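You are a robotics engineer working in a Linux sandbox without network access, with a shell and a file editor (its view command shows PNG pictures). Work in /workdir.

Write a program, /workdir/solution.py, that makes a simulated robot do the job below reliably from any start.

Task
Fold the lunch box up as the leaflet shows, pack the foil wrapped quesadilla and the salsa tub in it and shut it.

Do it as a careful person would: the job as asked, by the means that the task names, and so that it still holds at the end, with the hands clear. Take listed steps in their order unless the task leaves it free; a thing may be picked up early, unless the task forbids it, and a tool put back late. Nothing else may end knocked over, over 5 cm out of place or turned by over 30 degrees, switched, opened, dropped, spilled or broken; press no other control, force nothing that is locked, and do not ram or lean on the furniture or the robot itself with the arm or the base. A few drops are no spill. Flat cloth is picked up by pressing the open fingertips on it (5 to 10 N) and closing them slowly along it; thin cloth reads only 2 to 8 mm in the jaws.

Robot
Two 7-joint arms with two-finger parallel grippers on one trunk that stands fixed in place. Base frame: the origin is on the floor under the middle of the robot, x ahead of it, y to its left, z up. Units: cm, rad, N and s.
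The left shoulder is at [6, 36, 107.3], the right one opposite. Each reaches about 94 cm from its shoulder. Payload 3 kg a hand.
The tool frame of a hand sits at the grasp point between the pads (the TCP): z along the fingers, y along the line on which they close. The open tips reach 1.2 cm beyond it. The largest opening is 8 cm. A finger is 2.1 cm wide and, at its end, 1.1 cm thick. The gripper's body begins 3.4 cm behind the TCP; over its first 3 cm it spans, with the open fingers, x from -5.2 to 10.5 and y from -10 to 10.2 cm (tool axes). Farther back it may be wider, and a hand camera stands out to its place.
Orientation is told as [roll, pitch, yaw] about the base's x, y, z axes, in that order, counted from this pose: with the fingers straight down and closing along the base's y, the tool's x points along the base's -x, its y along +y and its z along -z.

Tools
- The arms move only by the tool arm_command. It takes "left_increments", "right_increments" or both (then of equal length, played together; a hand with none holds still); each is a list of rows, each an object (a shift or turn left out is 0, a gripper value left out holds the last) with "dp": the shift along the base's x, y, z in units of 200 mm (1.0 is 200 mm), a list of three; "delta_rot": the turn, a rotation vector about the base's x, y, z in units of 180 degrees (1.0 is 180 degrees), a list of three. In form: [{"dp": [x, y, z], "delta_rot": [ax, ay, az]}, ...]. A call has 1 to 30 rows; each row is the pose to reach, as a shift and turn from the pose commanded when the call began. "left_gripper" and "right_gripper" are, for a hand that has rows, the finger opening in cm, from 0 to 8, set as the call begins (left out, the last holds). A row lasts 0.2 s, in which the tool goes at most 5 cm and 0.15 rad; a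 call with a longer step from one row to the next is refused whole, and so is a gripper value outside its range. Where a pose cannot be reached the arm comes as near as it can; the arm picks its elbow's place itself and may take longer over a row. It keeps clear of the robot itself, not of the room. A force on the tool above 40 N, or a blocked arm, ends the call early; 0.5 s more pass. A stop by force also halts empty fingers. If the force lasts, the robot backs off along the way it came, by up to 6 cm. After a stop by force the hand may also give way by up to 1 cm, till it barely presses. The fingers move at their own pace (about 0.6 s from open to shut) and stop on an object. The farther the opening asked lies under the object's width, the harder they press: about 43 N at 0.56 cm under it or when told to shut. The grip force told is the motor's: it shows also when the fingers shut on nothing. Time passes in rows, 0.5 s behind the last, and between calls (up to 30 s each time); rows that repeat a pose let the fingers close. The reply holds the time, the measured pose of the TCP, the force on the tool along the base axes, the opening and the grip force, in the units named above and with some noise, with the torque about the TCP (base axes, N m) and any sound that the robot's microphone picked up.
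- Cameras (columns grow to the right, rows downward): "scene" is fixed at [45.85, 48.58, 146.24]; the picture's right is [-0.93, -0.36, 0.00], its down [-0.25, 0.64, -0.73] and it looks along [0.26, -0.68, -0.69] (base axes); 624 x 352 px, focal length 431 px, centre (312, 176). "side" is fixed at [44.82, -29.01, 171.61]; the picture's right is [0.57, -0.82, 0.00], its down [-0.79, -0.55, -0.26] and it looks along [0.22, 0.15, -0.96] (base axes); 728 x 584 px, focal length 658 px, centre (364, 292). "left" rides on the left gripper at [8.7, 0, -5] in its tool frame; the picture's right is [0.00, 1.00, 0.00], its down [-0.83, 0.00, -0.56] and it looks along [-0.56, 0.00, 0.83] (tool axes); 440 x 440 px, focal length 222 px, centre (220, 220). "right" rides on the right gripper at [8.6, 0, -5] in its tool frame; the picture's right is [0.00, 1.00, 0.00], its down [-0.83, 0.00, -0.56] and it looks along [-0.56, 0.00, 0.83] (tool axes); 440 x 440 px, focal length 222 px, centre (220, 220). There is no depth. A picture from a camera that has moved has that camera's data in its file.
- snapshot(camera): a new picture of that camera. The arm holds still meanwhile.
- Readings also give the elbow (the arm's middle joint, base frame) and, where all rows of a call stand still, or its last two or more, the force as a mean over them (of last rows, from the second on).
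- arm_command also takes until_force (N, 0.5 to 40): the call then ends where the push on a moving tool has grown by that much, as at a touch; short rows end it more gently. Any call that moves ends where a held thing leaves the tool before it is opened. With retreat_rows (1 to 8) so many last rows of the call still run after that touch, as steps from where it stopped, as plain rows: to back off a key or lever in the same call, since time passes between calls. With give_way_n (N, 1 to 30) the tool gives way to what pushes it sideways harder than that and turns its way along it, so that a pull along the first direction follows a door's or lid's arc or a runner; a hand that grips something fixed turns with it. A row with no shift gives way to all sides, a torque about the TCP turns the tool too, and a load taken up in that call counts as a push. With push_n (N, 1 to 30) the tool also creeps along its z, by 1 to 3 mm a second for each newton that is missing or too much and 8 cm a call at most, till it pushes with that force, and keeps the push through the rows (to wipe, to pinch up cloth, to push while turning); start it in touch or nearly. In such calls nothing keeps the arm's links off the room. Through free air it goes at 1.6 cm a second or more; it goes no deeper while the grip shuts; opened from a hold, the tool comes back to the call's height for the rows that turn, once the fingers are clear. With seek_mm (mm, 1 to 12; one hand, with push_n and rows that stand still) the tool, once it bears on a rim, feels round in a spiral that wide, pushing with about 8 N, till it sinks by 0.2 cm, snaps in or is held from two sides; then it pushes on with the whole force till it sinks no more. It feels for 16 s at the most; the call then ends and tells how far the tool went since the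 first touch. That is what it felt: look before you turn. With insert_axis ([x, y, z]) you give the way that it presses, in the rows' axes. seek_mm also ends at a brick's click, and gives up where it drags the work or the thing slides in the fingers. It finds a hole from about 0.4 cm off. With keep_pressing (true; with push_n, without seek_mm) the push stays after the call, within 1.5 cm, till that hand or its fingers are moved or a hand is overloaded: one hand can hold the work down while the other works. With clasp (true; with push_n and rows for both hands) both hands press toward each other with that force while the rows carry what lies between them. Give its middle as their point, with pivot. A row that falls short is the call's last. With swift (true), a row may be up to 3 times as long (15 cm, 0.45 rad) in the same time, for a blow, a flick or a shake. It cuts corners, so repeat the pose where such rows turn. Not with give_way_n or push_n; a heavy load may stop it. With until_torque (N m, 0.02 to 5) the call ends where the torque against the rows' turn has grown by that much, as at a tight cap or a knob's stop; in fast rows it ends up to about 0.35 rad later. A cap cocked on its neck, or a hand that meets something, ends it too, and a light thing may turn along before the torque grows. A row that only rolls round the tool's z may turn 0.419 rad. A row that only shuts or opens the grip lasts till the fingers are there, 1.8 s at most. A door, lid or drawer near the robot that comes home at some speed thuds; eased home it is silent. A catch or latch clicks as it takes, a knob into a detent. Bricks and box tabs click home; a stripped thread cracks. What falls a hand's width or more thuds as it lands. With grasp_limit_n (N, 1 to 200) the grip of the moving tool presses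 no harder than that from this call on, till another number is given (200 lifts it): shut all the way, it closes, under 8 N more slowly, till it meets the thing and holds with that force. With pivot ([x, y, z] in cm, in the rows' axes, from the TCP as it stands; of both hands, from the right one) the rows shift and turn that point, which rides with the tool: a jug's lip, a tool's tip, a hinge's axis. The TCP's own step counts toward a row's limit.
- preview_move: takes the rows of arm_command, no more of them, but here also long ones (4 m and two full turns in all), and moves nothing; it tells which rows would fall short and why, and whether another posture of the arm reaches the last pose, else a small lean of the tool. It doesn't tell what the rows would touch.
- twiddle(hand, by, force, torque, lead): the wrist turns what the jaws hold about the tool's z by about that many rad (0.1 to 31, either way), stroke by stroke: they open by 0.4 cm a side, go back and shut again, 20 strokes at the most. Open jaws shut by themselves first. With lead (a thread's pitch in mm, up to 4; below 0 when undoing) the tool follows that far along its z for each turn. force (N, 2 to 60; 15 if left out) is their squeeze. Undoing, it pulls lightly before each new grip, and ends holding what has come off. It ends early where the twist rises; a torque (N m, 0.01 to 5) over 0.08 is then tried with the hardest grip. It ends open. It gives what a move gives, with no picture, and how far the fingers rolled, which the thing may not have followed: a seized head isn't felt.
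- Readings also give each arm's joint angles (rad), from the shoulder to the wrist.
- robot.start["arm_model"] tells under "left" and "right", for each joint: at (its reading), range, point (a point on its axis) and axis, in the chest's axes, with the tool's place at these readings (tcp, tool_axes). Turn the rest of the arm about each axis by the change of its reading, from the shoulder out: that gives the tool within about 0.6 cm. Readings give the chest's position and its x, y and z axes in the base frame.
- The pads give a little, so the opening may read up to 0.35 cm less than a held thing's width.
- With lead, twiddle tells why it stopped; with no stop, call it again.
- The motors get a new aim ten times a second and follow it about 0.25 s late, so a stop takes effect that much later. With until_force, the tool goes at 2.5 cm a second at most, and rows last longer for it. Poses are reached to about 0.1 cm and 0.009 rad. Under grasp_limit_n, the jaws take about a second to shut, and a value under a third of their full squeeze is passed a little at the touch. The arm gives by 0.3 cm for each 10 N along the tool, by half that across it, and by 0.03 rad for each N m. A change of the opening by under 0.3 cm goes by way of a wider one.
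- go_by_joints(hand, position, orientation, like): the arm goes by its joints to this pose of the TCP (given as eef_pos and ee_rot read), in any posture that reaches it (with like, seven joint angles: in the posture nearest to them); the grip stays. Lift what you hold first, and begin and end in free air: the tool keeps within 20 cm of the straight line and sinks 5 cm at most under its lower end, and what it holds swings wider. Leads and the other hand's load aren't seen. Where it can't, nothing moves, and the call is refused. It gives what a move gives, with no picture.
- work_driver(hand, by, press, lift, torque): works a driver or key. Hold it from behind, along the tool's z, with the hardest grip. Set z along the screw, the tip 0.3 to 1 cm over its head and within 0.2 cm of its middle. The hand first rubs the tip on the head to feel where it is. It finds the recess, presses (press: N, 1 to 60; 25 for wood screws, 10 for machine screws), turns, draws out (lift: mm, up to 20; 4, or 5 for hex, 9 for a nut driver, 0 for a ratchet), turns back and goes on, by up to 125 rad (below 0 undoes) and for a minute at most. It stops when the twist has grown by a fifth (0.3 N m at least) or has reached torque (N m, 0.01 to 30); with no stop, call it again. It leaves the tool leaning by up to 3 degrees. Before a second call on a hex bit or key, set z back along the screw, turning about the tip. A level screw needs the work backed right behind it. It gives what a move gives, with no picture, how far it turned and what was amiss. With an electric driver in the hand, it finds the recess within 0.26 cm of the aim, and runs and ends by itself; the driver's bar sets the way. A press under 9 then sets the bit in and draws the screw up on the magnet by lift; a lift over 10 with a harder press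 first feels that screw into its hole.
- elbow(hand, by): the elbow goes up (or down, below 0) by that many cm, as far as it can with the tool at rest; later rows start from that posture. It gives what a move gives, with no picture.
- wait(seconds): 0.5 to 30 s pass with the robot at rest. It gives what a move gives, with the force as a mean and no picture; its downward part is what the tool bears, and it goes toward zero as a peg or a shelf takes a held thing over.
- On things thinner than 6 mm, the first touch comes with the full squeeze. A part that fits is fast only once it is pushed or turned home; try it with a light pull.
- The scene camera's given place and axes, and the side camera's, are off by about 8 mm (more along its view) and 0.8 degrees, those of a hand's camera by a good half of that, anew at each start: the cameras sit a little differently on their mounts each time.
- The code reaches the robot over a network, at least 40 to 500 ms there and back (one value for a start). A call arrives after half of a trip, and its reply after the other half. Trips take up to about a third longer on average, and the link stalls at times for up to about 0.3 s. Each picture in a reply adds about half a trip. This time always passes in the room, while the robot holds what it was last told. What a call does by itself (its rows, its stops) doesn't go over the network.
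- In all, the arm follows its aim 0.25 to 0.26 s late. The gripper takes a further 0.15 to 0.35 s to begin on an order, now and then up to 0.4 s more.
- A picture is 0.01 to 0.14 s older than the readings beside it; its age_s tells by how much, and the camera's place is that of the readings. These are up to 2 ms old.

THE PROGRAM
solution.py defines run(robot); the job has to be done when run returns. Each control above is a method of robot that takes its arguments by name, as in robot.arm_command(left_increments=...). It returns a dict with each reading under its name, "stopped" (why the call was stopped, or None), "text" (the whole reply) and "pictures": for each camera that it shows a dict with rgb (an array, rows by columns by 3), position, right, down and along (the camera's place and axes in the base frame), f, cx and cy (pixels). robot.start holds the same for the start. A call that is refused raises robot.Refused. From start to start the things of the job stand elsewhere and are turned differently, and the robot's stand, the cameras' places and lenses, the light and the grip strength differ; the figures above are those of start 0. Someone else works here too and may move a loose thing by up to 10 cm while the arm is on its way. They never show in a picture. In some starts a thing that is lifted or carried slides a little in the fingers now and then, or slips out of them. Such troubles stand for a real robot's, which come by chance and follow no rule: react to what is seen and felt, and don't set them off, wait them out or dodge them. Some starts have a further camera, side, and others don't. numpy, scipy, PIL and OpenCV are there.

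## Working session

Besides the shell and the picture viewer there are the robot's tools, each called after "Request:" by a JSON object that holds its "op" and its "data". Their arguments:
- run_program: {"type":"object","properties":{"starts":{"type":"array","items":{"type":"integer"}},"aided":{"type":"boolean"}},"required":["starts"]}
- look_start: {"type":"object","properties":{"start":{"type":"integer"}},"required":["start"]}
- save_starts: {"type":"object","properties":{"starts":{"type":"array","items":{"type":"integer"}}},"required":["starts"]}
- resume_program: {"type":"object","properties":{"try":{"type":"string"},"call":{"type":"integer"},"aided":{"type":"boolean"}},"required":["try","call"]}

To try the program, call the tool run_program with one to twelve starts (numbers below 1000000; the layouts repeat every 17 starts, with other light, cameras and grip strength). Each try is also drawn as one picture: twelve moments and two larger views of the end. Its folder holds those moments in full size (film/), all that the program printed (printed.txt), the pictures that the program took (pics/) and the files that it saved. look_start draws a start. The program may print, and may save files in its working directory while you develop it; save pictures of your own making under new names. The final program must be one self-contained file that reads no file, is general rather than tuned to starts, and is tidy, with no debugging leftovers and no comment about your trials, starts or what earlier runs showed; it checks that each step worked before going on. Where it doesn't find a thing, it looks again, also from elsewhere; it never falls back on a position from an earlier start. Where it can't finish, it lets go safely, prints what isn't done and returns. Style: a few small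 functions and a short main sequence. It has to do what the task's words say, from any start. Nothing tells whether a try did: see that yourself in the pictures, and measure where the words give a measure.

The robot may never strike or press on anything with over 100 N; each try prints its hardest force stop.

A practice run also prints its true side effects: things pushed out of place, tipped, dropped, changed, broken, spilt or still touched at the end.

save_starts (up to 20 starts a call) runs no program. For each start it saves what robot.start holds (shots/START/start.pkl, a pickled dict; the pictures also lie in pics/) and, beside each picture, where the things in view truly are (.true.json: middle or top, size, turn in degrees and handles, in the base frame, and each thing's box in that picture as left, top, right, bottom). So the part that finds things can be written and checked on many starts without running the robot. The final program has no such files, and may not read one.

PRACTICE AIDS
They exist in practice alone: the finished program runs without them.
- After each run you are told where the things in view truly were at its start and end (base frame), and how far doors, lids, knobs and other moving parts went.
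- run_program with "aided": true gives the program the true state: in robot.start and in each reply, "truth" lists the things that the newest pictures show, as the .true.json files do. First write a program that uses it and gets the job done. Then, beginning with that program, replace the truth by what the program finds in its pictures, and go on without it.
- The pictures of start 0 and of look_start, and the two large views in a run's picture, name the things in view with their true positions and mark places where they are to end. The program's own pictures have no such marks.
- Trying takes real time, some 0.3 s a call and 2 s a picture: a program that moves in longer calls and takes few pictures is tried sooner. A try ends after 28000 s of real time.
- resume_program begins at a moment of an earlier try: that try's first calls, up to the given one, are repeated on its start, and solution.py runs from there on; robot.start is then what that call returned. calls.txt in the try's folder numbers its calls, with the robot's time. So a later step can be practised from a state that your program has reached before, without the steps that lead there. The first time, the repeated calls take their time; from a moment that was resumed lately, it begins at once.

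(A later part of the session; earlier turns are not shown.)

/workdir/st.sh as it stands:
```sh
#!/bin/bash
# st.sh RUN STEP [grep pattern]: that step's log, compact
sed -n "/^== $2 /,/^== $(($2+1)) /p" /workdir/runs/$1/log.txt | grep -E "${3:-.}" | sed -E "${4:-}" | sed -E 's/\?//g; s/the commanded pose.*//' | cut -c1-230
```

```bash
cd /workdir; ls runs | tail -12; ls runs/091_start3 | head -30; cat dev/m2.py
```

```text
089_start9
090_start0
090_start14
090_start9
091_start1
091_start13
091_start15
091_start2
091_start3
091_start4
091_start7
091_start9
calls.txt
film
film.png
fit016_lunc.pkl
fit023_lunc.pkl
fit023_ques.pkl
fit023_sals.pkl
fit027_ques.pkl
fit040_ques.pkl
fit045_sals.pkl
fit058_sals.pkl
fit063_lunc.pkl
fit076_lunc.pkl
fit088_lunc.pkl
fit128_lunc.pkl
fit151_lunc.pkl
fit155_lunc.pkl
fit171_lunc.pkl
fit182_lunc.pkl
fit195_lunc.pkl
fit202_lunc.pkl
fit215_lunc.pkl
fit221_lunc.pkl
fit232_lunc.pkl
fit240_lunc.pkl
fit253_lunc.pkl
fit276_lunc.pkl
fit287_lunc.pkl
fit316_lunc.pkl
fit318_lunc.pkl
"""mock run of src/: usage m2.py START [first step] [last step]"""
import sys, os, time; sys.path.insert(0,'/workdir/dev')
import mock as MK, model as MD, common
os.makedirs('/tmp/mk',exist_ok=True); os.chdir('/tmp/mk')
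exec(''.join(open('/workdir/src/'+f).read() for f in ('a_core.py','b_sight.py','c_job.py','d_steps.py')))
np.set_printoptions(precision=1, suppress=True, linewidth=200)
EDGES=[40,40,30,35,40,40,30,25,30,30,35,40,30,40,25,40,25]
AB={'front':'FW','back':'BW','lid':'LID','tuck':'TF',**{f'{s} {a}':s[0].upper()+b for s in('left','right') for a,b in (('side','OW'),('rim','WT'),('inner','IW'),('front ear','FE'),('back ear','BE'),('wing','LW'))}}
def check(ok, problem):
    if not ok and ('short' in str(problem)): print('   CHECK', problem)
def where():
    f = sys._getframe(1); out=[]
    while f:
        n=f.f_code.co_qualname
        if f.f_code.co_filename=='<string>' and not n.startswith(('Rig.','Arm.')) and '<' not in n and n not in('attempt','run'): out.append(f'{f.f_code.co_name}:{f.f_lineno-f.f_code.co_firstlineno}')
        f=f.f_back
    return '<'.join(out[:2])
REPORT={}; VERB=os.environ.get('V')
Arm.gap=property(lambda a: 4.3 if a.side>0 and (a.rig.carried or 'pick' in where()) else max(.25,float(a.reading('finger_gap'))))
def setup(st, hulls=True):
    global m, job, T, RIGHT, ST
    ST=st
    m=MK.Mock(st); T=common.truth(st); RIGHT={26.2:-53,21.2:-58,16.2:-63}.get(T.get('white lid',{}).get('centre',[0,26.2])[1],-53)
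    job=Job(m); REPORT.clear(); m.check(); Y0=m.worst['elbow']
    tf=lambda n: Frame([*T[n]['centre'][:2],74.],T[n]['yaw'])
    def find_box(p, *a, **k):
        if job.box.frame is None: job.box.frame=tf('lunch box')
    def find_food(food,p):
        if food.frame is None: food.frame=tf('salsa tub' if 'tub' in food.name else 'foil wrapped quesadilla')
    job.find_box, job.find_food = find_box, find_food
    S=job.sight; S.fit=lambda *a,**k:1; S.fills_outline=lambda *a:True; S.learn_wood=lambda p:0; S.table_sides=lambda p:(EDGES[st%17],RIGHT)
    S.map=lambda *a: np.float32((S.xs[:,None]>EDGES[st%17])&(S.xs[:,None]<EDGES[st%17]+34)&(S.ys>RIGHT))
    class FixedTable(type(S)):
        table=property(lambda s:74.,lambda s,v:None)
    S.__class__=FixedTable
    call=job.call
    def logged(control, **a):
        global W, CTRL
        W=where(); CTRL=control; m.reset(); r=call(control, **a); w=m.worst; R=REPORT.setdefault(W,{})
        for k,v,bad in (('arms',w['arms'],w['arms'][0]<3.8),('ymin',(w['elbow'],),w['elbow']<RIGHT+.5 and not ('survey' in W and w['elbow']>Y0-1) and not (m.cmd['right'][0][1]-12.1<w['elbow'])),('lim',w['lim'],w['lim'][0]<.1),('j6',(w.get('j6',9),),w.get('j6',9)<.15 and control=='arm_command'),('err',(-w['err'],),w['err']>.3),('speed',(-w['speed'],),w['speed']>.27)):
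            if bad: R[k]=min(R.get(k,v),v)
        job.ncalls=getattr(job,'ncalls',0)+1
        if VERB and m.hook and control!='snapshot':
            print('      ',W,control[:2],*[f'{h[0]} {m.cmd[h][0]} q{m.q[h]}' for h in m.q if h+'_increments' in a or a.get('hand')==h], w['arms'][0], w['elbow'])
        return r
    job.call=logged
    type(job).clicks=property(lambda s:2,lambda s,v:None)
    def hook(s):
        if not job.box.frame or not hulls: return
        B=job.box.frame; R=REPORT.setdefault(W,{}); H={}
        for h in s.q:
            p,r=s.cmd[h]; H[h]=MD.hand_hulls(B.local(p), B.axes.T@r, s.gap[h])
        def put(d,pre):
            for k,v in d.items(): R[pre+k]=min(R.get(pre+k,9),round(v,1))
        put(MD.clear(H['left'],H['right'],.6),'LR ')
        key=tuple(job.box.folds.values())
        if hook.key!=key: hook.key=key; hook.card=MD.card(**{AB[k]:v for k,v in job.box.folds.items() if k in AB})
        for h in H:
            if np.linalg.norm(s.cmd[h][0]-hook.last.get(h,0))<.05: continue
            hook.last[h]=s.cmd[h][0]
            put(MD.clear(H[h] if CTRL=='go_by_joints' else H[h][2:],hook.card,1.5 if CTRL=='go_by_joints' else .2),h[0]+('J ' if CTRL=='go_by_joints' else ' '))
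            if s.cmd[h][0][0]>job.edge+3 if job.edge else 0: put(MD.low(H[h][2:],.4),h[0]+' low ')
    hook.key=None; hook.last={}; m.hook=hook
    return job
def steps(job):
    src=open('/workdir/src/d_steps.py').read(); i=src.index('    steps = ['); j=src.index('    for number')
    ns={**globals(),'job':job}; exec('if 1:\n'+src[i:j],ns); return ns['steps']
def show():
    for w,R in REPORT.items():
        if R: print('   ',ST,w,' '.join(f"{k}={' '.join(map(str,v)) if isinstance(v,tuple) else v};" for k,v in R.items()))
    REPORT.clear()
if __name__=='__main__':
    first,last=[int(a) for a in sys.argv[2:4]] or (0,99)
    for st in map(int,sys.argv[1].split(',')):
        job=setup(st); hk=m.hook
        for i,(f,*a) in enumerate(steps(job)):
            if i>last: break
            m.hook=hk if i>=first else None; n,t=getattr(job,'ncalls',0),m.t; f(job,*a)
            if i>=first and job.ncalls>n: print(st,i,f.__name__,job.ncalls-n,'calls',round(m.t-t),'s'); show()
            REPORT.clear()
        print('right end',RIGHT,'total',job.ncalls,round(m.t))
```

View /workdir/start0/pics/000_side.png

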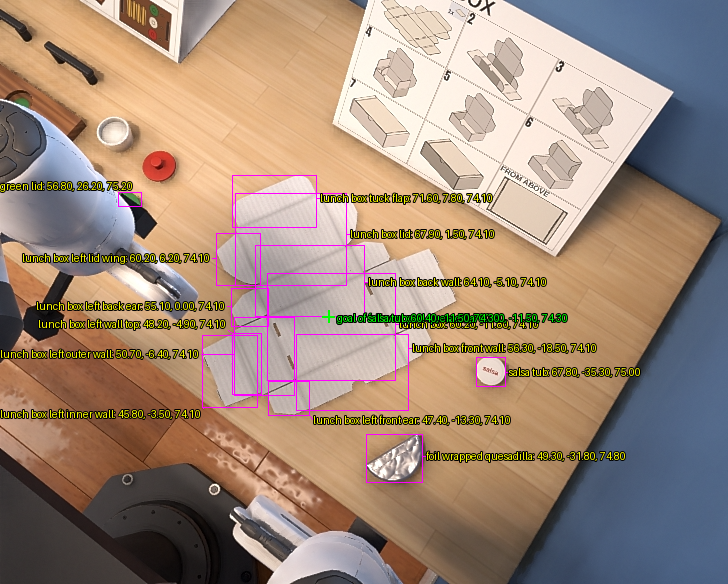

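```bash
cd /workdir; ./st.sh 091_start3 8; echo; ./st.sh 091_start3 15
```

```text
== 8 lock_right_side t 373.9
[238] hold_box:15 l[12.0 -3.3 24.3] F[0.3 -0.2 0.6] g0.02 r[3.6 -6.0 4.3] F[2.6 -2.0 8.5] g0.24 | BW=59 FW=79 LFE=75 RBE=79 RFE=87 ROW=45 RWT=2 @54.1,-9.8,-93
[239] hold_box:15 l[14.9 1.1 24.2] F[-0.8 0.0 -0.5] g0.02 r[3.5 -6.0 4.3] F[1.4 -1.3 5.9] g0.24 | BW=59 FW=79 LFE=75 RBE=79 RFE=87 ROW=45 RWT=2 @54.1,-9.8,-93
[240] hold_box:15 r[3.5 -6.0 4.3] F[1.4 -1.3 5.9] g0.24 | BW=59 FW=79 LFE=75 RBE=79 RFE=87 ROW=45 RWT=2 @54.1,-9.8,-93
   FIT hold_box:15 lunch box q=0.88 err [-0.03  0.17 -0.01] 0.7 prior [0.1  0.29] back 61/59
[241] swing_front:4 l[15.0 1.1 24.2] F[0.2 -0.7 0.8] g0.02 r[3.6 -5.3 4.3] F[0.9 -1.2 6.1] g0.24 | BW=60 FW=90 LFE=75 RBE=79 RFE=87 ROW=45 RWT=2 @54.1,-9.8,-93
[242] lock_right_side:8 l[15.0 1.1 24.2] F[0.3 -0.6 -0.5] g6.20 r[3.6 -5.3 4.3] F[0.5 0.0 4.9] g0.24 | BW=60 FW=90 LFE=75 RBE=79 RFE=87 ROW=45 RWT=2 @54.1,-9.8,-93
[243] lock_right_side:8 l[15.1 7.9 12.8] F[-0.6 0.2 -0.7] g6.20 r[3.6 -5.3 4.3] F[1.0 0.4 7.0] g0.24 | BW=60 FW=90 LFE=75 RBE=79 RFE=87 ROW=45 RWT=2 @54.1,-9.8,-93
[244] lock_right_side:8 l[15.0 7.5 9.0] F[-0.0 -0.4 -0.2] g6.20 r[3.6 -5.3 4.3] F[1.6 -0.7 7.4] g0.24 | BW=60 FW=90 LFE=75 RBE=79 RFE=87 ROW=45 RWT=2 @54.1,-9.8,-93
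[245] lock_right_side:9 l[9.4 3.5 7.1] F[-0.9 -0.3 -0.5] g6.21 r[3.5 -5.3 4.3] F[1.4 -0.4 6.9] g0.24 | BW=60 FW=90 LFE=75 LLW=2 RBE=79 RFE=87 ROW=45 RWT=2 @54.1,-9.8,-93
[246] lock_right_side:10 l[9.1 2.9 6.2] F[1.5 0.3 -0.1] g6.21 r[3.6 -5.3 4.3] F[0.1 -0.2 6.2] g0.24 | BW=84 FW=90 LFE=75 LLW=2 RBE=80 RFE=87 ROW=45 RWT=2 @54.1,-9.8,-93
[247] lock_right_side:10 l[9.0 2.4 6.2] F[0.5 0.5 0.3] g6.22 r[3.5 -5.3 4.3] F[1.3 -1.6 7.9] g0.24 | BW=88 FW=90 LFE=75 LLW=2 RBE=84 RFE=87 ROW=44 RWT=2 @54.1,-9.8,-93
[248] lock_right_side:11 l[8.9 2.6 4.8] F[0.0 0.7 13.9] g6.22 r[3.5 -5.1 4.3] F[1.5 1.4 4.4] g0.25 | BW=86 FW=92 LFE=76 RBE=82 RFE=88 ROW=43 RWT=2 @54.0,-9.8,-93
[249] release:2 l[8.9 2.6 4.8] F[0.6 1.5 14.2] g6.20 r[3.6 -5.1 4.4] F[-0.1 -0.2 -0.1] g2.45 | BW=86 FW=93 LFE=76 RBE=82 RFE=88 ROW=43 RWT=2 @54.0,-9.8,-93
[250] release:2 l[8.9 2.6 4.7] F[1.3 1.6 14.4] g6.22 r[3.9 -5.2 11.3] F[1.1 0.3 -0.3] g2.45 | BW=86 FW=93 LFE=76 RBE=82 RFE=88 ROW=43 RWT=2 @54.0,-9.8,-93
[251] lock_right_side:13 l[8.9 2.6 4.7] F[0.4 2.1 14.5] g6.22 r[3.9 -5.3 23.8] F[0.5 -0.2 -0.5] g2.45 | BW=86 FW=93 LFE=76 RBE=81 RFE=88 ROW=43 RWT=2 @54.0,-9.8,-93
[252] lock_right_side:13 l[8.9 2.6 4.7] F[-0.4 1.9 13.8] g6.18 r[14.9 2.8 24.2] F[0.1 0.0 0.0] g2.45 | BW=86 FW=93 LFE=76 RBE=81 RFE=88 ROW=43 RWT=2 @54.0,-9.8,-93
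[253] lock_right_side:13 l[8.9 2.6 4.7] F[-0.4 1.9 13.8] g6.18 | BW=86 FW=93 LFE=76 RBE=81 RFE=88 ROW=43 RWT=2 @54.0,-9.8,-93
   FIT lock_right_side:13 lunch box q=0.92 err [-0.06  0.13 -0.01] -0.8 prior [-0.04  0.27] front 94/93 back 88/86 right side 46/43
[254] roll_in:11 l[8.9 2.7 4.7] F[0.4 2.0 13.8] g6.18 r[14.9 2.9 24.2] F[-0.1 -0.5 -0.5] g4.96 | BW=86 FW=93 LFE=76 RBE=81 RFE=88 ROW=43 RWT=2 @53.9,-9.8,-93
[255] roll_in:11 l[8.9 2.7 4.7] F[0.6 2.1 13.5] g6.17 r[22.0 -0.8 11.1] F[0.7 -0.8 0.2] g4.96 | BW=86 FW=93 LFE=76 RBE=81 RFE=88 ROW=43 RWT=2 @53.9,-9.8,-93
[256] roll_in:11 l[8.9 2.7 4.7] F[-0.3 2.0 15.3] g6.17 r[22.0 -0.8 5.3] F[-0.9 0.3 0.4] g4.96 | BW=86 FW=93 LFE=76 RBE=81 RFE=88 ROW=43 RWT=2 @53.9,-9.8,-93
[257] roll_in:12 l[8.9 2.7 4.7] F[0.4 0.8 14.2] g6.20 r[12.3 -0.6 9.1] F[1.4 1.5 0.7] g4.96 | BW=86 FW=93 LFE=76 RBE=89 RFE=89 RIW=3 ROW=87 RWT=5 @53.9,-9.8,-93 tilt1
[258] roll_in:13 l[8.9 2.7 4.7] F[-0.1 0.5 15.2] g6.22 r[7.9 -0.7 4.4] F[-2.8 1.2 2.5] g5.00 | BW=86 FW=92 LFE=76 RBE=90 RFE=90 RIW=65 ROW=90 RWT=69 @53.9,-9.8,-93
[259] roll_in:14 l[8.9 2.7 4.7] F[0.5 -0.1 15.7] g6.22 r[7.9 -0.6 3.2] F[-0.9 -0.1 0.6] g4.99 | BW=86 FW=92 LFE=75 RBE=90 RFE=90 RIW=79 ROW=90 RWT=69 @53.9,-9.8,-93
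[260] roll_in:16 l[9.0 2.7 4.7] F[0.6 0.8 15.1] g6.22 r[7.7 -0.5 3.1] F[-1.8 -0.9 -0.3] g3.19 | BW=86 FW=92 LFE=75 RBE=89 RFE=89 RIW=90 ROW=89 RWT=69 @53.9,-9.9,-93 tilt1
[261] roll_in:16 l[9.0 2.7 4.7] F[0.8 0.2 15.4] g6.22 r[7.8 -0.5 3.1] F[-1.0 -0.6 -0.7] g1.46 | BW=86 FW=92 LFE=75 LOW=2 RBE=89 RFE=90 RIW=103 ROW=89 RWT=70 @53.9,-9.9,-93 tilt1
[262] lock_right_side:17 l[9.1 2.6 4.8] F[-0.7 0.8 3.1] g5.80 | BW=86 FW=92 LFE=73 RBE=89 RFE=90 RIW=103 ROW=89 RWT=70 @53.9,-9.9,-93 tilt1
[263] lock_right_side:18 l[9.2 2.6 4.8] F[-0.2 0.4 0.6] g5.84 | BW=86 FW=92 LFE=72 RBE=89 RFE=89 RIW=103 ROW=89 RWT=70 @53.8,-9.9,-93 tilt1
[264] click_home:4 r[7.8 -0.4 2.5] F[0.4 -0.2 1.0] g1.45 | BW=86 FW=86 LFE=70 RBE=89 RFE=89 RIW=105 ROW=89 RWT=68 @53.7,-9.9,-93
[265] click_home:4 r[7.8 -0.4 2.3] F[-0.4 0.2 2.1] g1.46 | BW=86 FW=86 LFE=70 RBE=90 RFE=90 RIW=106 ROW=90 RWT=68 @53.7,-9.9,-93
[266] click_home:5 r[8.0 -0.4 2.3] F[1.3 -0.4 -0.8] g0.98 | BW=86 FW=85 LFE=72 RBE=90 RFE=90 RIW=111 ROW=90 RWT=69 @53.7,-9.7,-93
[267] click_home:6 l[8.9 2.9 4.9] F[-0.0 1.5 1.0] g5.80 r[7.9 -0.4 1.8] F[3.2 -9.2 29.1] g1.03 | BW=86 FW=85 LFE=72 RBE=90 RFE=90 RIW=90 ROW=90 RWT=91 @53.7,-9.7,-92 heard: click, click
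[268] click_home:7 r[8.0 -0.2 2.0] F[-0.6 0.5 -0.2] g2.99 | BW=86 FW=85 LFE=72 RBE=89 RFE=89 RIW=90 ROW=89 RWT=90 @53.7,-9.7,-93
[269] click_home:13 r[8.0 -0.2 8.7] F[0.5 -0.2 -0.5] g2.99 | BW=86 FW=85 LFE=72 RBE=89 RFE=89 RIW=90 ROW=89 RWT=90 @53.6,-9.7,-93
[270] lock_right_side:20 l[8.7 2.9 6.3] F[-0.9 -0.1 0.9] g5.80 | BW=86 FW=85 LFE=71 RBE=89 RFE=89 RIW=90 ROW=89 RWT=90 @53.8,-9.5,-92 tilt5
[271] lock_right_side:21 l[18.6 4.2 15.4] F[-1.2 0.2 -0.7] g5.80 r[8.0 -0.5 8.7] F[0.6 -0.4 -0.5] g2.99 | BW=86 FW=85 LFE=71 RBE=89 RFE=89 RIW=90 ROW=89 RWT=90 @53.8,-9.7,-92
== 9 crease_left_flap t 428.3

== 15 shut_lid t 664.6
[421] shut_lid:3 l[5.9 5.6 12.0] F[0.5 0.4 0.1] g0.54 r[13.7 5.0 24.3] F[-0.6 -0.3 0.0] g5.02 | BW=86 FW=87 LBE=89 LFE=89 LIW=88 LLW=172 LOW=89 LWT=91 LID=3 RBE=89 RFE=89 RIW=90 RLW=103 ROW=89 RWT=89 @48.5,-5.1,-87
[422] shut_lid:3 r[14.7 1.0 24.2] F[-0.2 -0.6 -0.6] g5.02 | BW=86 FW=87 LBE=89 LFE=89 LIW=88 LLW=172 LOW=89 LWT=91 LID=3 RBE=89 RFE=89 RIW=90 RLW=103 ROW=89 RWT=89 @48.5,-5.1,-87
[423] shut_lid:3 | BW=86 FW=87 LBE=89 LFE=89 LIW=88 LLW=172 LOW=89 LWT=91 LID=3 RBE=89 RFE=89 RIW=90 RLW=103 ROW=89 RWT=89 @48.5,-5.1,-87
   FIT shut_lid:3 lunch box q=0.95 err [ 0.05  0.24 -0.01] -0.0 prior [-0.42 -0.28] lid 2/3
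[424] shut_lid:6 r[14.7 1.0 24.2] F[-0.1 0.3 -1.1] g3.49 | BW=86 FW=87 LBE=89 LFE=89 LIW=88 LLW=172 LOW=89 LWT=91 LID=3 RBE=89 RFE=89 RIW=90 RLW=103 ROW=89 RWT=89 @48.5,-5.1,-87
[425] shut_lid:6 r[1.3 11.1 23.5] F[-0.1 -0.2 -0.5] g3.49 | BW=86 FW=87 LBE=89 LFE=89 LIW=88 LLW=172 LOW=89 LWT=91 LID=3 RBE=89 RFE=89 RIW=90 RLW=103 ROW=89 RWT=89 @48.6,-5.2,-86
[426] shut_lid:6 r[1.3 11.3 18.6] F[-1.2 -0.2 0.3] g3.49 | BW=86 FW=87 LBE=89 LFE=89 LIW=88 LLW=172 LOW=89 LWT=91 LID=3 RBE=89 RFE=89 RIW=90 RLW=103 ROW=89 RWT=89 @48.6,-5.2,-86
[427] shut_lid:7 r[1.1 5.4 14.9] F[0.4 -0.9 5.2] g3.55 | BW=86 FW=87 LBE=89 LFE=89 LIW=88 LLW=172 LOW=89 LWT=91 LID=4 RBE=89 RFE=89 RIW=90 RLW=103 ROW=89 RWT=89 TF=110 @48.5,-5.0,-88
[428] leave_wing:1 l[5.9 5.4 12.1] F[-0.8 -1.1 -0.1] g5.05 r[1.1 5.4 14.9] F[-0.5 -1.1 4.4] g3.55 | BW=86 FW=87 LBE=89 LFE=89 LIW=88 LLW=137 LOW=89 LWT=91 LID=4 RBE=89 RFE=89 RIW=90 RLW=103 ROW=89 RWT=89 TF=110 @48.5,-5.0,-88
[429] leave_wing:2 l[14.0 5.3 12.9] F[0.1 0.3 0.3] g5.05 r[1.1 5.4 14.9] F[-0.0 -0.5 5.2] g3.55 | BW=86 FW=87 LBE=89 LFE=89 LIW=88 LLW=103 LOW=89 LWT=91 LID=4 RBE=89 RFE=89 RIW=90 RLW=103 ROW=89 RWT=89 TF=110 @48.5,-5.0,-88
[430] shut_lid:16 l[15.7 -1.1 11.4] F[-0.6 -0.5 0.9] g5.05 r[1.1 5.4 14.9] F[0.4 -0.7 4.0] g3.55 | BW=86 FW=87 LBE=89 LFE=89 LIW=88 LLW=103 LOW=89 LWT=91 LID=4 RBE=89 RFE=89 RIW=90 RLW=103 ROW=89 RWT=89 TF=110 @48.5,-5.0,-88
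[431] shut_lid:17 r[1.1 5.4 14.9] F[0.4 -0.7 4.0] g3.55 | BW=86 FW=87 LBE=89 LFE=89 LIW=88 LLW=103 LOW=89 LWT=91 LID=4 RBE=89 RFE=89 RIW=90 RLW=103 ROW=89 RWT=89 TF=110 @48.5,-5.0,-88
   FIT shut_lid:17 lunch box q=0.63 err [ 0.63  0.31 -0.01] -0.4 prior [0.14 0.24]
[432] shut_lid:18 l[8.6 -0.8 8.3] F[-0.4 -0.3 0.4] g5.05 r[1.1 5.4 14.9] F[-0.5 0.3 4.1] g3.55 | BW=86 FW=87 LBE=89 LFE=89 LIW=88 LLW=103 LOW=89 LWT=91 LID=4 RBE=89 RFE=89 RIW=90 RLW=103 ROW=89 RWT=89 TF=110 @48.5,-5.0,-88
[433] shut_lid:19 l[8.5 -0.7 7.2] F[0.9 0.9 -0.6] g5.05 r[1.1 5.4 14.9] F[-0.2 -0.2 4.3] g3.55 | BW=86 FW=87 LBE=89 LFE=89 LIW=88 LLW=103 LOW=89 LWT=91 LID=4 RBE=89 RFE=89 RIW=90 RLW=103 ROW=89 RWT=89 TF=110 @48.5,-5.0,-88
[434] shut_lid:19 l[8.5 -0.6 7.1] F[-0.1 -0.6 0.0] g5.05 r[1.1 5.4 14.9] F[-0.4 0.3 3.5] g3.55 | BW=86 FW=87 LBE=89 LFE=89 LIW=88 LLW=103 LOW=89 LWT=91 LID=4 RBE=89 RFE=89 RIW=90 RLW=103 ROW=89 RWT=89 TF=110 @48.5,-5.0,-88
[435] shut_lid:20 l[8.4 -0.6 6.5] F[0.4 -1.3 10.7] g5.04 r[1.1 5.4 14.9] F[-0.3 -1.2 3.9] g3.55 | BW=86 FW=87 LBE=90 LFE=90 LIW=87 LLW=103 LOW=90 LWT=93 LID=4 RBE=89 RFE=89 RIW=90 RLW=103 ROW=89 RWT=89 TF=110 @48.5,-5.0,-88
[436] close:1 l[8.5 -0.6 6.5] F[1.4 -1.4 11.9] g5.04 r[1.7 -1.4 11.0] F[1.4 -0.8 11.1] g3.62 | BW=86 FW=87 LBE=89 LFE=89 LIW=86 LLW=121 LOW=90 LWT=95 LID=47 RBE=89 RFE=89 RIW=90 RLW=103 ROW=89 RWT=89 TF=116 @48.5,-5.0,-88
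[437] shut_lid:23 l[16.6 -0.6 9.1] F[0.1 0.1 -0.4] g5.05 r[1.7 -1.6 10.7] F[1.3 -2.7 3.9] g3.61 | BW=89 FW=87 LBE=89 LFE=89 LIW=86 LLW=103 LOW=90 LWT=95 LID=50 RBE=89 RFE=89 RIW=90 RLW=103 ROW=89 RWT=89 TF=116 @48.6,-5.0,-88
[438] close:1 l[16.7 -1.3 9.1] F[-0.2 -0.1 -0.9] g5.05 r[1.7 -3.3 7.4] F[-0.9 -0.4 -0.7] g3.49 | BW=89 FW=87 LBE=89 LFE=89 LIW=86 LLW=103 LOW=90 LWT=94 LID=84 RBE=89 RFE=89 RIW=90 RLW=103 ROW=89 RWT=89 TF=93 @49.0,-5.1,-89
   STOP stopped in row 10 (right hand): the held thing left the tool; 
[439] close:1 l[16.7 -1.3 9.1] F[1.0 -0.2 -0.2] g5.05 r[1.6 -3.2 7.4] F[3.5 -3.0 21.0] g3.46 | BW=89 FW=87 LBE=89 LFE=89 LIW=86 LLW=103 LOW=90 LWT=94 LID=85 RBE=89 RFE=89 RIW=90 RLW=103 ROW=89 RWT=89 TF=92 @49.0,-5.1,-89
[440] shut_lid:25 r[1.7 -3.4 7.9] F[-0.2 -0.7 -0.1] g3.54 | BW=89 FW=87 LBE=89 LFE=89 LIW=86 LLW=103 LOW=90 LWT=94 LID=84 RBE=89 RFE=89 RIW=90 RLW=103 ROW=89 RWT=89 TF=93 @49.0,-5.1,-89
[441] shut_lid:25 r[1.6 -3.3 16.0] F[-0.7 0.0 0.4] g3.54 | BW=89 FW=87 LBE=89 LFE=89 LIW=86 LLW=103 LOW=89 LWT=94 LID=84 RBE=89 RFE=89 RIW=90 RLW=103 ROW=89 RWT=89 TF=93 @49.0,-5.1,-89
[442] shut_lid:26 l[16.7 -1.3 9.1] F[0.9 0.8 0.2] g5.05 r[1.7 -3.2 24.4] F[0.0 0.3 -0.5] g3.54 | BW=89 FW=87 LBE=89 LFE=89 LIW=86 LLW=103 LOW=89 LWT=94 LID=84 RBE=89 RFE=89 RIW=90 RLW=103 ROW=89 RWT=89 TF=93 @49.0,-5.1,-89
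[443] shut_lid:26 r[15.6 1.6 24.2] F[0.7 -0.0 1.0] g3.54 | BW=89 FW=87 LBE=89 LFE=89 LIW=86 LLW=103 LOW=89 LWT=94 LID=84 RBE=89 RFE=89 RIW=90 RLW=103 ROW=89 RWT=89 TF=93 @49.0,-5.1,-89
[444] shut_lid:26 | BW=89 FW=87 LBE=89 LFE=89 LIW=86 LLW=103 LOW=89 LWT=94 LID=84 RBE=89 RFE=89 RIW=90 RLW=103 ROW=89 RWT=89 TF=93 @49.0,-5.1,-89
   FIT shut_lid:26 lunch box q=0.94 err [ 0.04  0.05 -0.01] 0.6 prior [ 0.52 -0.18] lid 86/84 tuck 90/93
```

```bash
cd /workdir; ./st.sh 091_start3 12; ./st.sh 091_start3 13 | tail -22; cat runs/091_start3/printed.txt | head
```

```text
== 12 pack t 567.1
[355] pick:14 r[15.0 2.0 24.2] F[0.2 -0.8 -0.4] g7.46 | BW=86 FW=87 LBE=89 LFE=89 LIW=88 LOW=89 LWT=91 RBE=89 RFE=89 RIW=90 ROW=89 RWT=89 @48.0,-5.0,-90
[356] pick:14 r[38.1 -0.4 14.0] F[0.3 -0.6 -0.8] g7.46 | BW=86 FW=87 LBE=89 LFE=89 LIW=88 LOW=89 LWT=91 RBE=89 RFE=89 RIW=90 ROW=89 RWT=89 @48.0,-5.0,-90
[357] pick:14 l[17.5 2.2 24.2] F[0.3 0.3 0.3] g2.48 r[37.8 -0.4 10.9] F[0.3 0.1 0.8] g7.46 | BW=86 FW=87 LBE=89 LFE=89 LIW=88 LOW=89 LWT=91 RBE=89 RFE=89 RIW=90 ROW=89 RWT=89 @48.0,-5.0,-90
[358] pick:15 | BW=86 FW=87 LBE=89 LFE=89 LIW=88 LOW=89 LWT=91 RBE=89 RFE=89 RIW=90 ROW=89 RWT=89 @48.0,-5.0,-90
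   FIT pick:15 quesadilla q=0.79 err [-0.06  0.01 -0.01] 0.5 prior [-0.5 -0.1]
[359] pick:18 l[17.6 2.1 24.2] F[0.2 -0.5 -0.8] g2.48 r[37.9 -0.3 4.1] F[-0.8 -0.5 0.3] g7.46 | BW=86 FW=87 LBE=89 LFE=89 LIW=88 LOW=89 LWT=91 RBE=89 RFE=89 RIW=90 ROW=89 RWT=89 @48.0,-5.0,-90
[360] pick:18 r[38.1 -0.4 3.9] F[0.5 -0.6 0.1] g7.46 | BW=86 FW=87 LBE=89 LFE=89 LIW=88 LOW=89 LWT=91 RBE=89 RFE=89 RIW=90 ROW=89 RWT=89 @48.0,-5.0,-90
[361] pick:19 r[38.3 -0.5 1.9] F[1.2 0.7 -0.3] g7.46 | BW=86 FW=87 LBE=89 LFE=89 LIW=88 LOW=89 LWT=91 RBE=89 RFE=89 RIW=90 ROW=89 RWT=89 @48.0,-5.0,-90
[362] still_there:1 | BW=86 FW=87 LBE=89 LFE=89 LIW=88 LOW=89 LWT=91 RBE=89 RFE=89 RIW=90 ROW=89 RWT=89 @48.0,-5.0,-90
[363] pick:20 r[38.3 -0.4 1.9] F[0.2 -0.8 0.3] g4.46 | BW=86 FW=87 LBE=89 LFE=89 LIW=88 LOW=89 LWT=91 RBE=89 RFE=89 RIW=90 ROW=89 RWT=89 @48.0,-5.0,-90
[364] pick:23 r[38.3 -0.4 5.8] F[0.4 -0.0 0.0] g4.46 | BW=86 FW=87 LBE=89 LFE=89 LIW=88 LOW=89 LWT=91 RBE=89 RFE=89 RIW=90 ROW=89 RWT=89 @48.0,-5.0,-90
[365] pack:3 r[22.0 -3.1 6.0] F[-0.5 -0.4 -0.5] g4.46 | BW=86 FW=87 LBE=89 LFE=89 LIW=88 LOW=89 LWT=91 RBE=89 RFE=89 RIW=90 ROW=89 RWT=89 @48.0,-5.0,-90
[366] pack:4 | BW=86 FW=87 LBE=89 LFE=89 LIW=88 LOW=89 LWT=91 RBE=89 RFE=89 RIW=90 ROW=89 RWT=89 @48.0,-5.0,-90
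[367] pack:5 | BW=86 FW=87 LBE=89 LFE=89 LIW=88 LOW=89 LWT=91 RBE=89 RFE=89 RIW=90 ROW=89 RWT=89 @48.0,-5.0,-90
   FIT pack:5 lunch box q=0.86 err [-0.01  0.24 -0.01] 0.8 prior [-0.03  0.16]
[368] pack:6 r[2.3 -0.3 7.9] F[0.4 -0.2 0.4] g4.46 | BW=86 FW=87 LBE=89 LFE=89 LIW=88 LOW=89 LWT=91 RBE=89 RFE=89 RIW=90 ROW=89 RWT=89 @48.0,-5.0,-90
[369] put:4 r[2.2 -0.2 3.0] F[0.2 0.3 -0.2] g4.46 | BW=86 FW=87 LBE=89 LFE=89 LIW=88 LOW=89 LWT=91 RBE=89 RFE=89 RIW=90 ROW=89 RWT=89 @48.0,-5.0,-90
[370] put:6 r[2.2 -0.2 3.0] F[-0.4 -0.1 -0.1] g5.04 | BW=86 FW=87 LBE=89 LFE=89 LIW=88 LOW=89 LWT=91 RBE=89 RFE=89 RIW=90 ROW=89 RWT=89 @48.0,-5.0,-90
[371] put:8 l[17.5 2.2 24.2] F[-0.2 -0.1 0.7] g2.48 r[2.4 -0.2 7.1] F[0.9 0.2 -0.7] g5.04 | BW=86 FW=87 LBE=89 LFE=89 LIW=88 LOW=89 LWT=91 RBE=89 RFE=89 RIW=90 ROW=89 RWT=89 @48.0,-5.0,-90
[372] pack:9 r[2.3 -3.0 10.0] F[-0.2 0.3 0.1] g5.04 | BW=86 FW=87 LBE=89 LFE=89 LIW=88 LOW=89 LWT=91 RBE=89 RFE=89 RIW=90 ROW=89 RWT=89 @48.0,-5.0,-90
[373] pack:10 | BW=86 FW=87 LBE=89 LFE=89 LIW=88 LOW=89 LWT=91 RBE=89 RFE=89 RIW=90 ROW=89 RWT=89 @48.0,-5.0,-90
[374] pack:11 r[21.9 -2.4 10.2] F[-0.4 -0.9 0.9] g5.04 | BW=86 FW=87 LBE=89 LFE=89 LIW=88 LOW=89 LWT=91 RBE=89 RFE=89 RIW=90 ROW=89 RWT=89 @48.0,-5.0,-90
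[375] pack:12 | BW=86 FW=87 LBE=89 LFE=89 LIW=88 LOW=89 LWT=91 RBE=89 RFE=89 RIW=90 ROW=89 RWT=89 @48.0,-5.0,-90
   FIT pack:12 lunch box q=0.87 err [-0.01  0.23 -0.01] 0.7 prior [-0.01  0.24]
== 13 pack t 593.8
[380] pick:15 | BW=86 FW=87 LBE=89 LFE=89 LIW=88 LOW=89 LWT=91 RBE=89 RFE=89 RIW=90 ROW=89 RWT=89 @48.0,-5.0,-90
   FIT pick:15 salsa tub q=0.86 err [-0.02  0.06 -0.01] -59.3 prior [0.09 0.05]
[381] pick:18 r[37.8 10.7 3.8] F[0.2 0.1 0.3] g7.46 | BW=86 FW=87 LBE=89 LFE=89 LIW=88 LOW=89 LWT=91 RBE=89 RFE=89 RIW=90 ROW=89 RWT=89 @48.0,-5.0,-90
[382] pick:18 r[38.0 10.7 4.2] F[0.1 -0.6 0.9] g7.46 | BW=86 FW=87 LBE=89 LFE=89 LIW=88 LOW=89 LWT=91 RBE=89 RFE=89 RIW=90 ROW=89 RWT=89 @48.0,-5.0,-90
[383] pick:19 r[38.0 10.7 2.4] F[0.4 0.3 -0.3] g7.46 | BW=86 FW=87 LBE=89 LFE=89 LIW=88 LOW=89 LWT=91 RBE=89 RFE=89 RIW=90 ROW=89 RWT=89 @48.0,-5.0,-90
[384] still_there:1 | BW=86 FW=87 LBE=89 LFE=89 LIW=88 LOW=89 LWT=91 RBE=89 RFE=89 RIW=90 ROW=89 RWT=89 @48.0,-5.0,-90
[385] pick:20 r[37.9 10.7 2.4] F[-0.6 0.0 0.4] g4.11 | BW=86 FW=87 LBE=89 LFE=89 LIW=88 LOW=89 LWT=91 RBE=89 RFE=89 RIW=90 ROW=89 RWT=89 @48.0,-5.0,-90
[386] pick:23 r[37.9 10.7 6.5] F[0.0 0.2 0.3] g4.11 | BW=86 FW=87 LBE=89 LFE=89 LIW=88 LOW=89 LWT=91 RBE=89 RFE=89 RIW=90 ROW=89 RWT=89 @48.0,-5.0,-90
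[387] pack:3 r[22.3 -2.4 6.5] F[-0.1 0.5 0.3] g4.11 | BW=86 FW=87 LBE=89 LFE=89 LIW=88 LOW=89 LWT=91 RBE=89 RFE=89 RIW=90 ROW=89 RWT=89 @48.0,-5.0,-90
[388] pack:4 | BW=86 FW=87 LBE=89 LFE=89 LIW=88 LOW=89 LWT=91 RBE=89 RFE=89 RIW=90 ROW=89 RWT=89 @48.0,-5.0,-90
[389] pack:5 | BW=86 FW=87 LBE=89 LFE=89 LIW=88 LOW=89 LWT=91 RBE=89 RFE=89 RIW=90 ROW=89 RWT=89 @48.0,-5.0,-90
   FIT pack:5 lunch box q=0.86 err [-0.03  0.22 -0.01] 0.7 prior [-0.01  0.23]
[390] pack:6 r[-2.6 -1.5 7.9] F[0.1 -0.1 -0.8] g4.11 | BW=86 FW=87 LBE=89 LFE=89 LIW=88 LOW=89 LWT=91 RBE=89 RFE=89 RIW=90 ROW=89 RWT=89 @48.0,-5.0,-90
[391] put:4 r[-2.8 -1.3 3.2] F[0.5 1.1 0.6] g4.11 | BW=86 FW=87 LBE=89 LFE=89 LIW=88 LOW=89 LWT=91 RBE=89 RFE=89 RIW=90 ROW=89 RWT=89 @48.0,-5.0,-90
[392] put:6 r[-2.6 -1.3 3.1] F[-1.0 0.7 2.1] g4.70 | BW=86 FW=87 LBE=89 LFE=89 LIW=88 LOW=89 LWT=91 RBE=89 RFE=89 RIW=90 ROW=89 RWT=89 @48.0,-4.8,-90
[393] put:8 r[-2.6 -1.4 7.1] F[-0.8 0.1 -0.4] g4.71 | BW=86 FW=87 LBE=89 LFE=89 LIW=88 LOW=89 LWT=91 RBE=89 RFE=89 RIW=90 ROW=89 RWT=89 @48.0,-4.8,-90
[394] pack:9 r[-2.4 -2.9 10.0] F[1.1 -0.0 -0.8] g4.71 | BW=86 FW=87 LBE=89 LFE=89 LIW=88 LOW=89 LWT=91 RBE=89 RFE=89 RIW=90 ROW=89 RWT=89 @48.0,-4.8,-90
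[395] pack:10 | BW=86 FW=87 LBE=89 LFE=89 LIW=88 LOW=89 LWT=91 RBE=89 RFE=89 RIW=90 ROW=89 RWT=89 @48.0,-4.8,-90
[396] pack:11 r[21.9 -2.8 9.8] F[-0.0 -0.5 0.1] g4.71 | BW=86 FW=87 LBE=89 LFE=89 LIW=88 LOW=89 LWT=91 RBE=89 RFE=89 RIW=90 ROW=89 RWT=89 @48.0,-4.8,-90
[397] pack:12 | BW=86 FW=87 LBE=89 LFE=89 LIW=88 LOW=89 LWT=91 RBE=89 RFE=89 RIW=90 ROW=89 RWT=89 @48.0,-4.8,-90
   FIT pack:12 lunch box q=0.90 err [-0.04  0.23 -0.01] 0.8 prior [0.17 0.22]
== 14 fold_wings t 620.8
The lunch box is folded, packed and shut.
```

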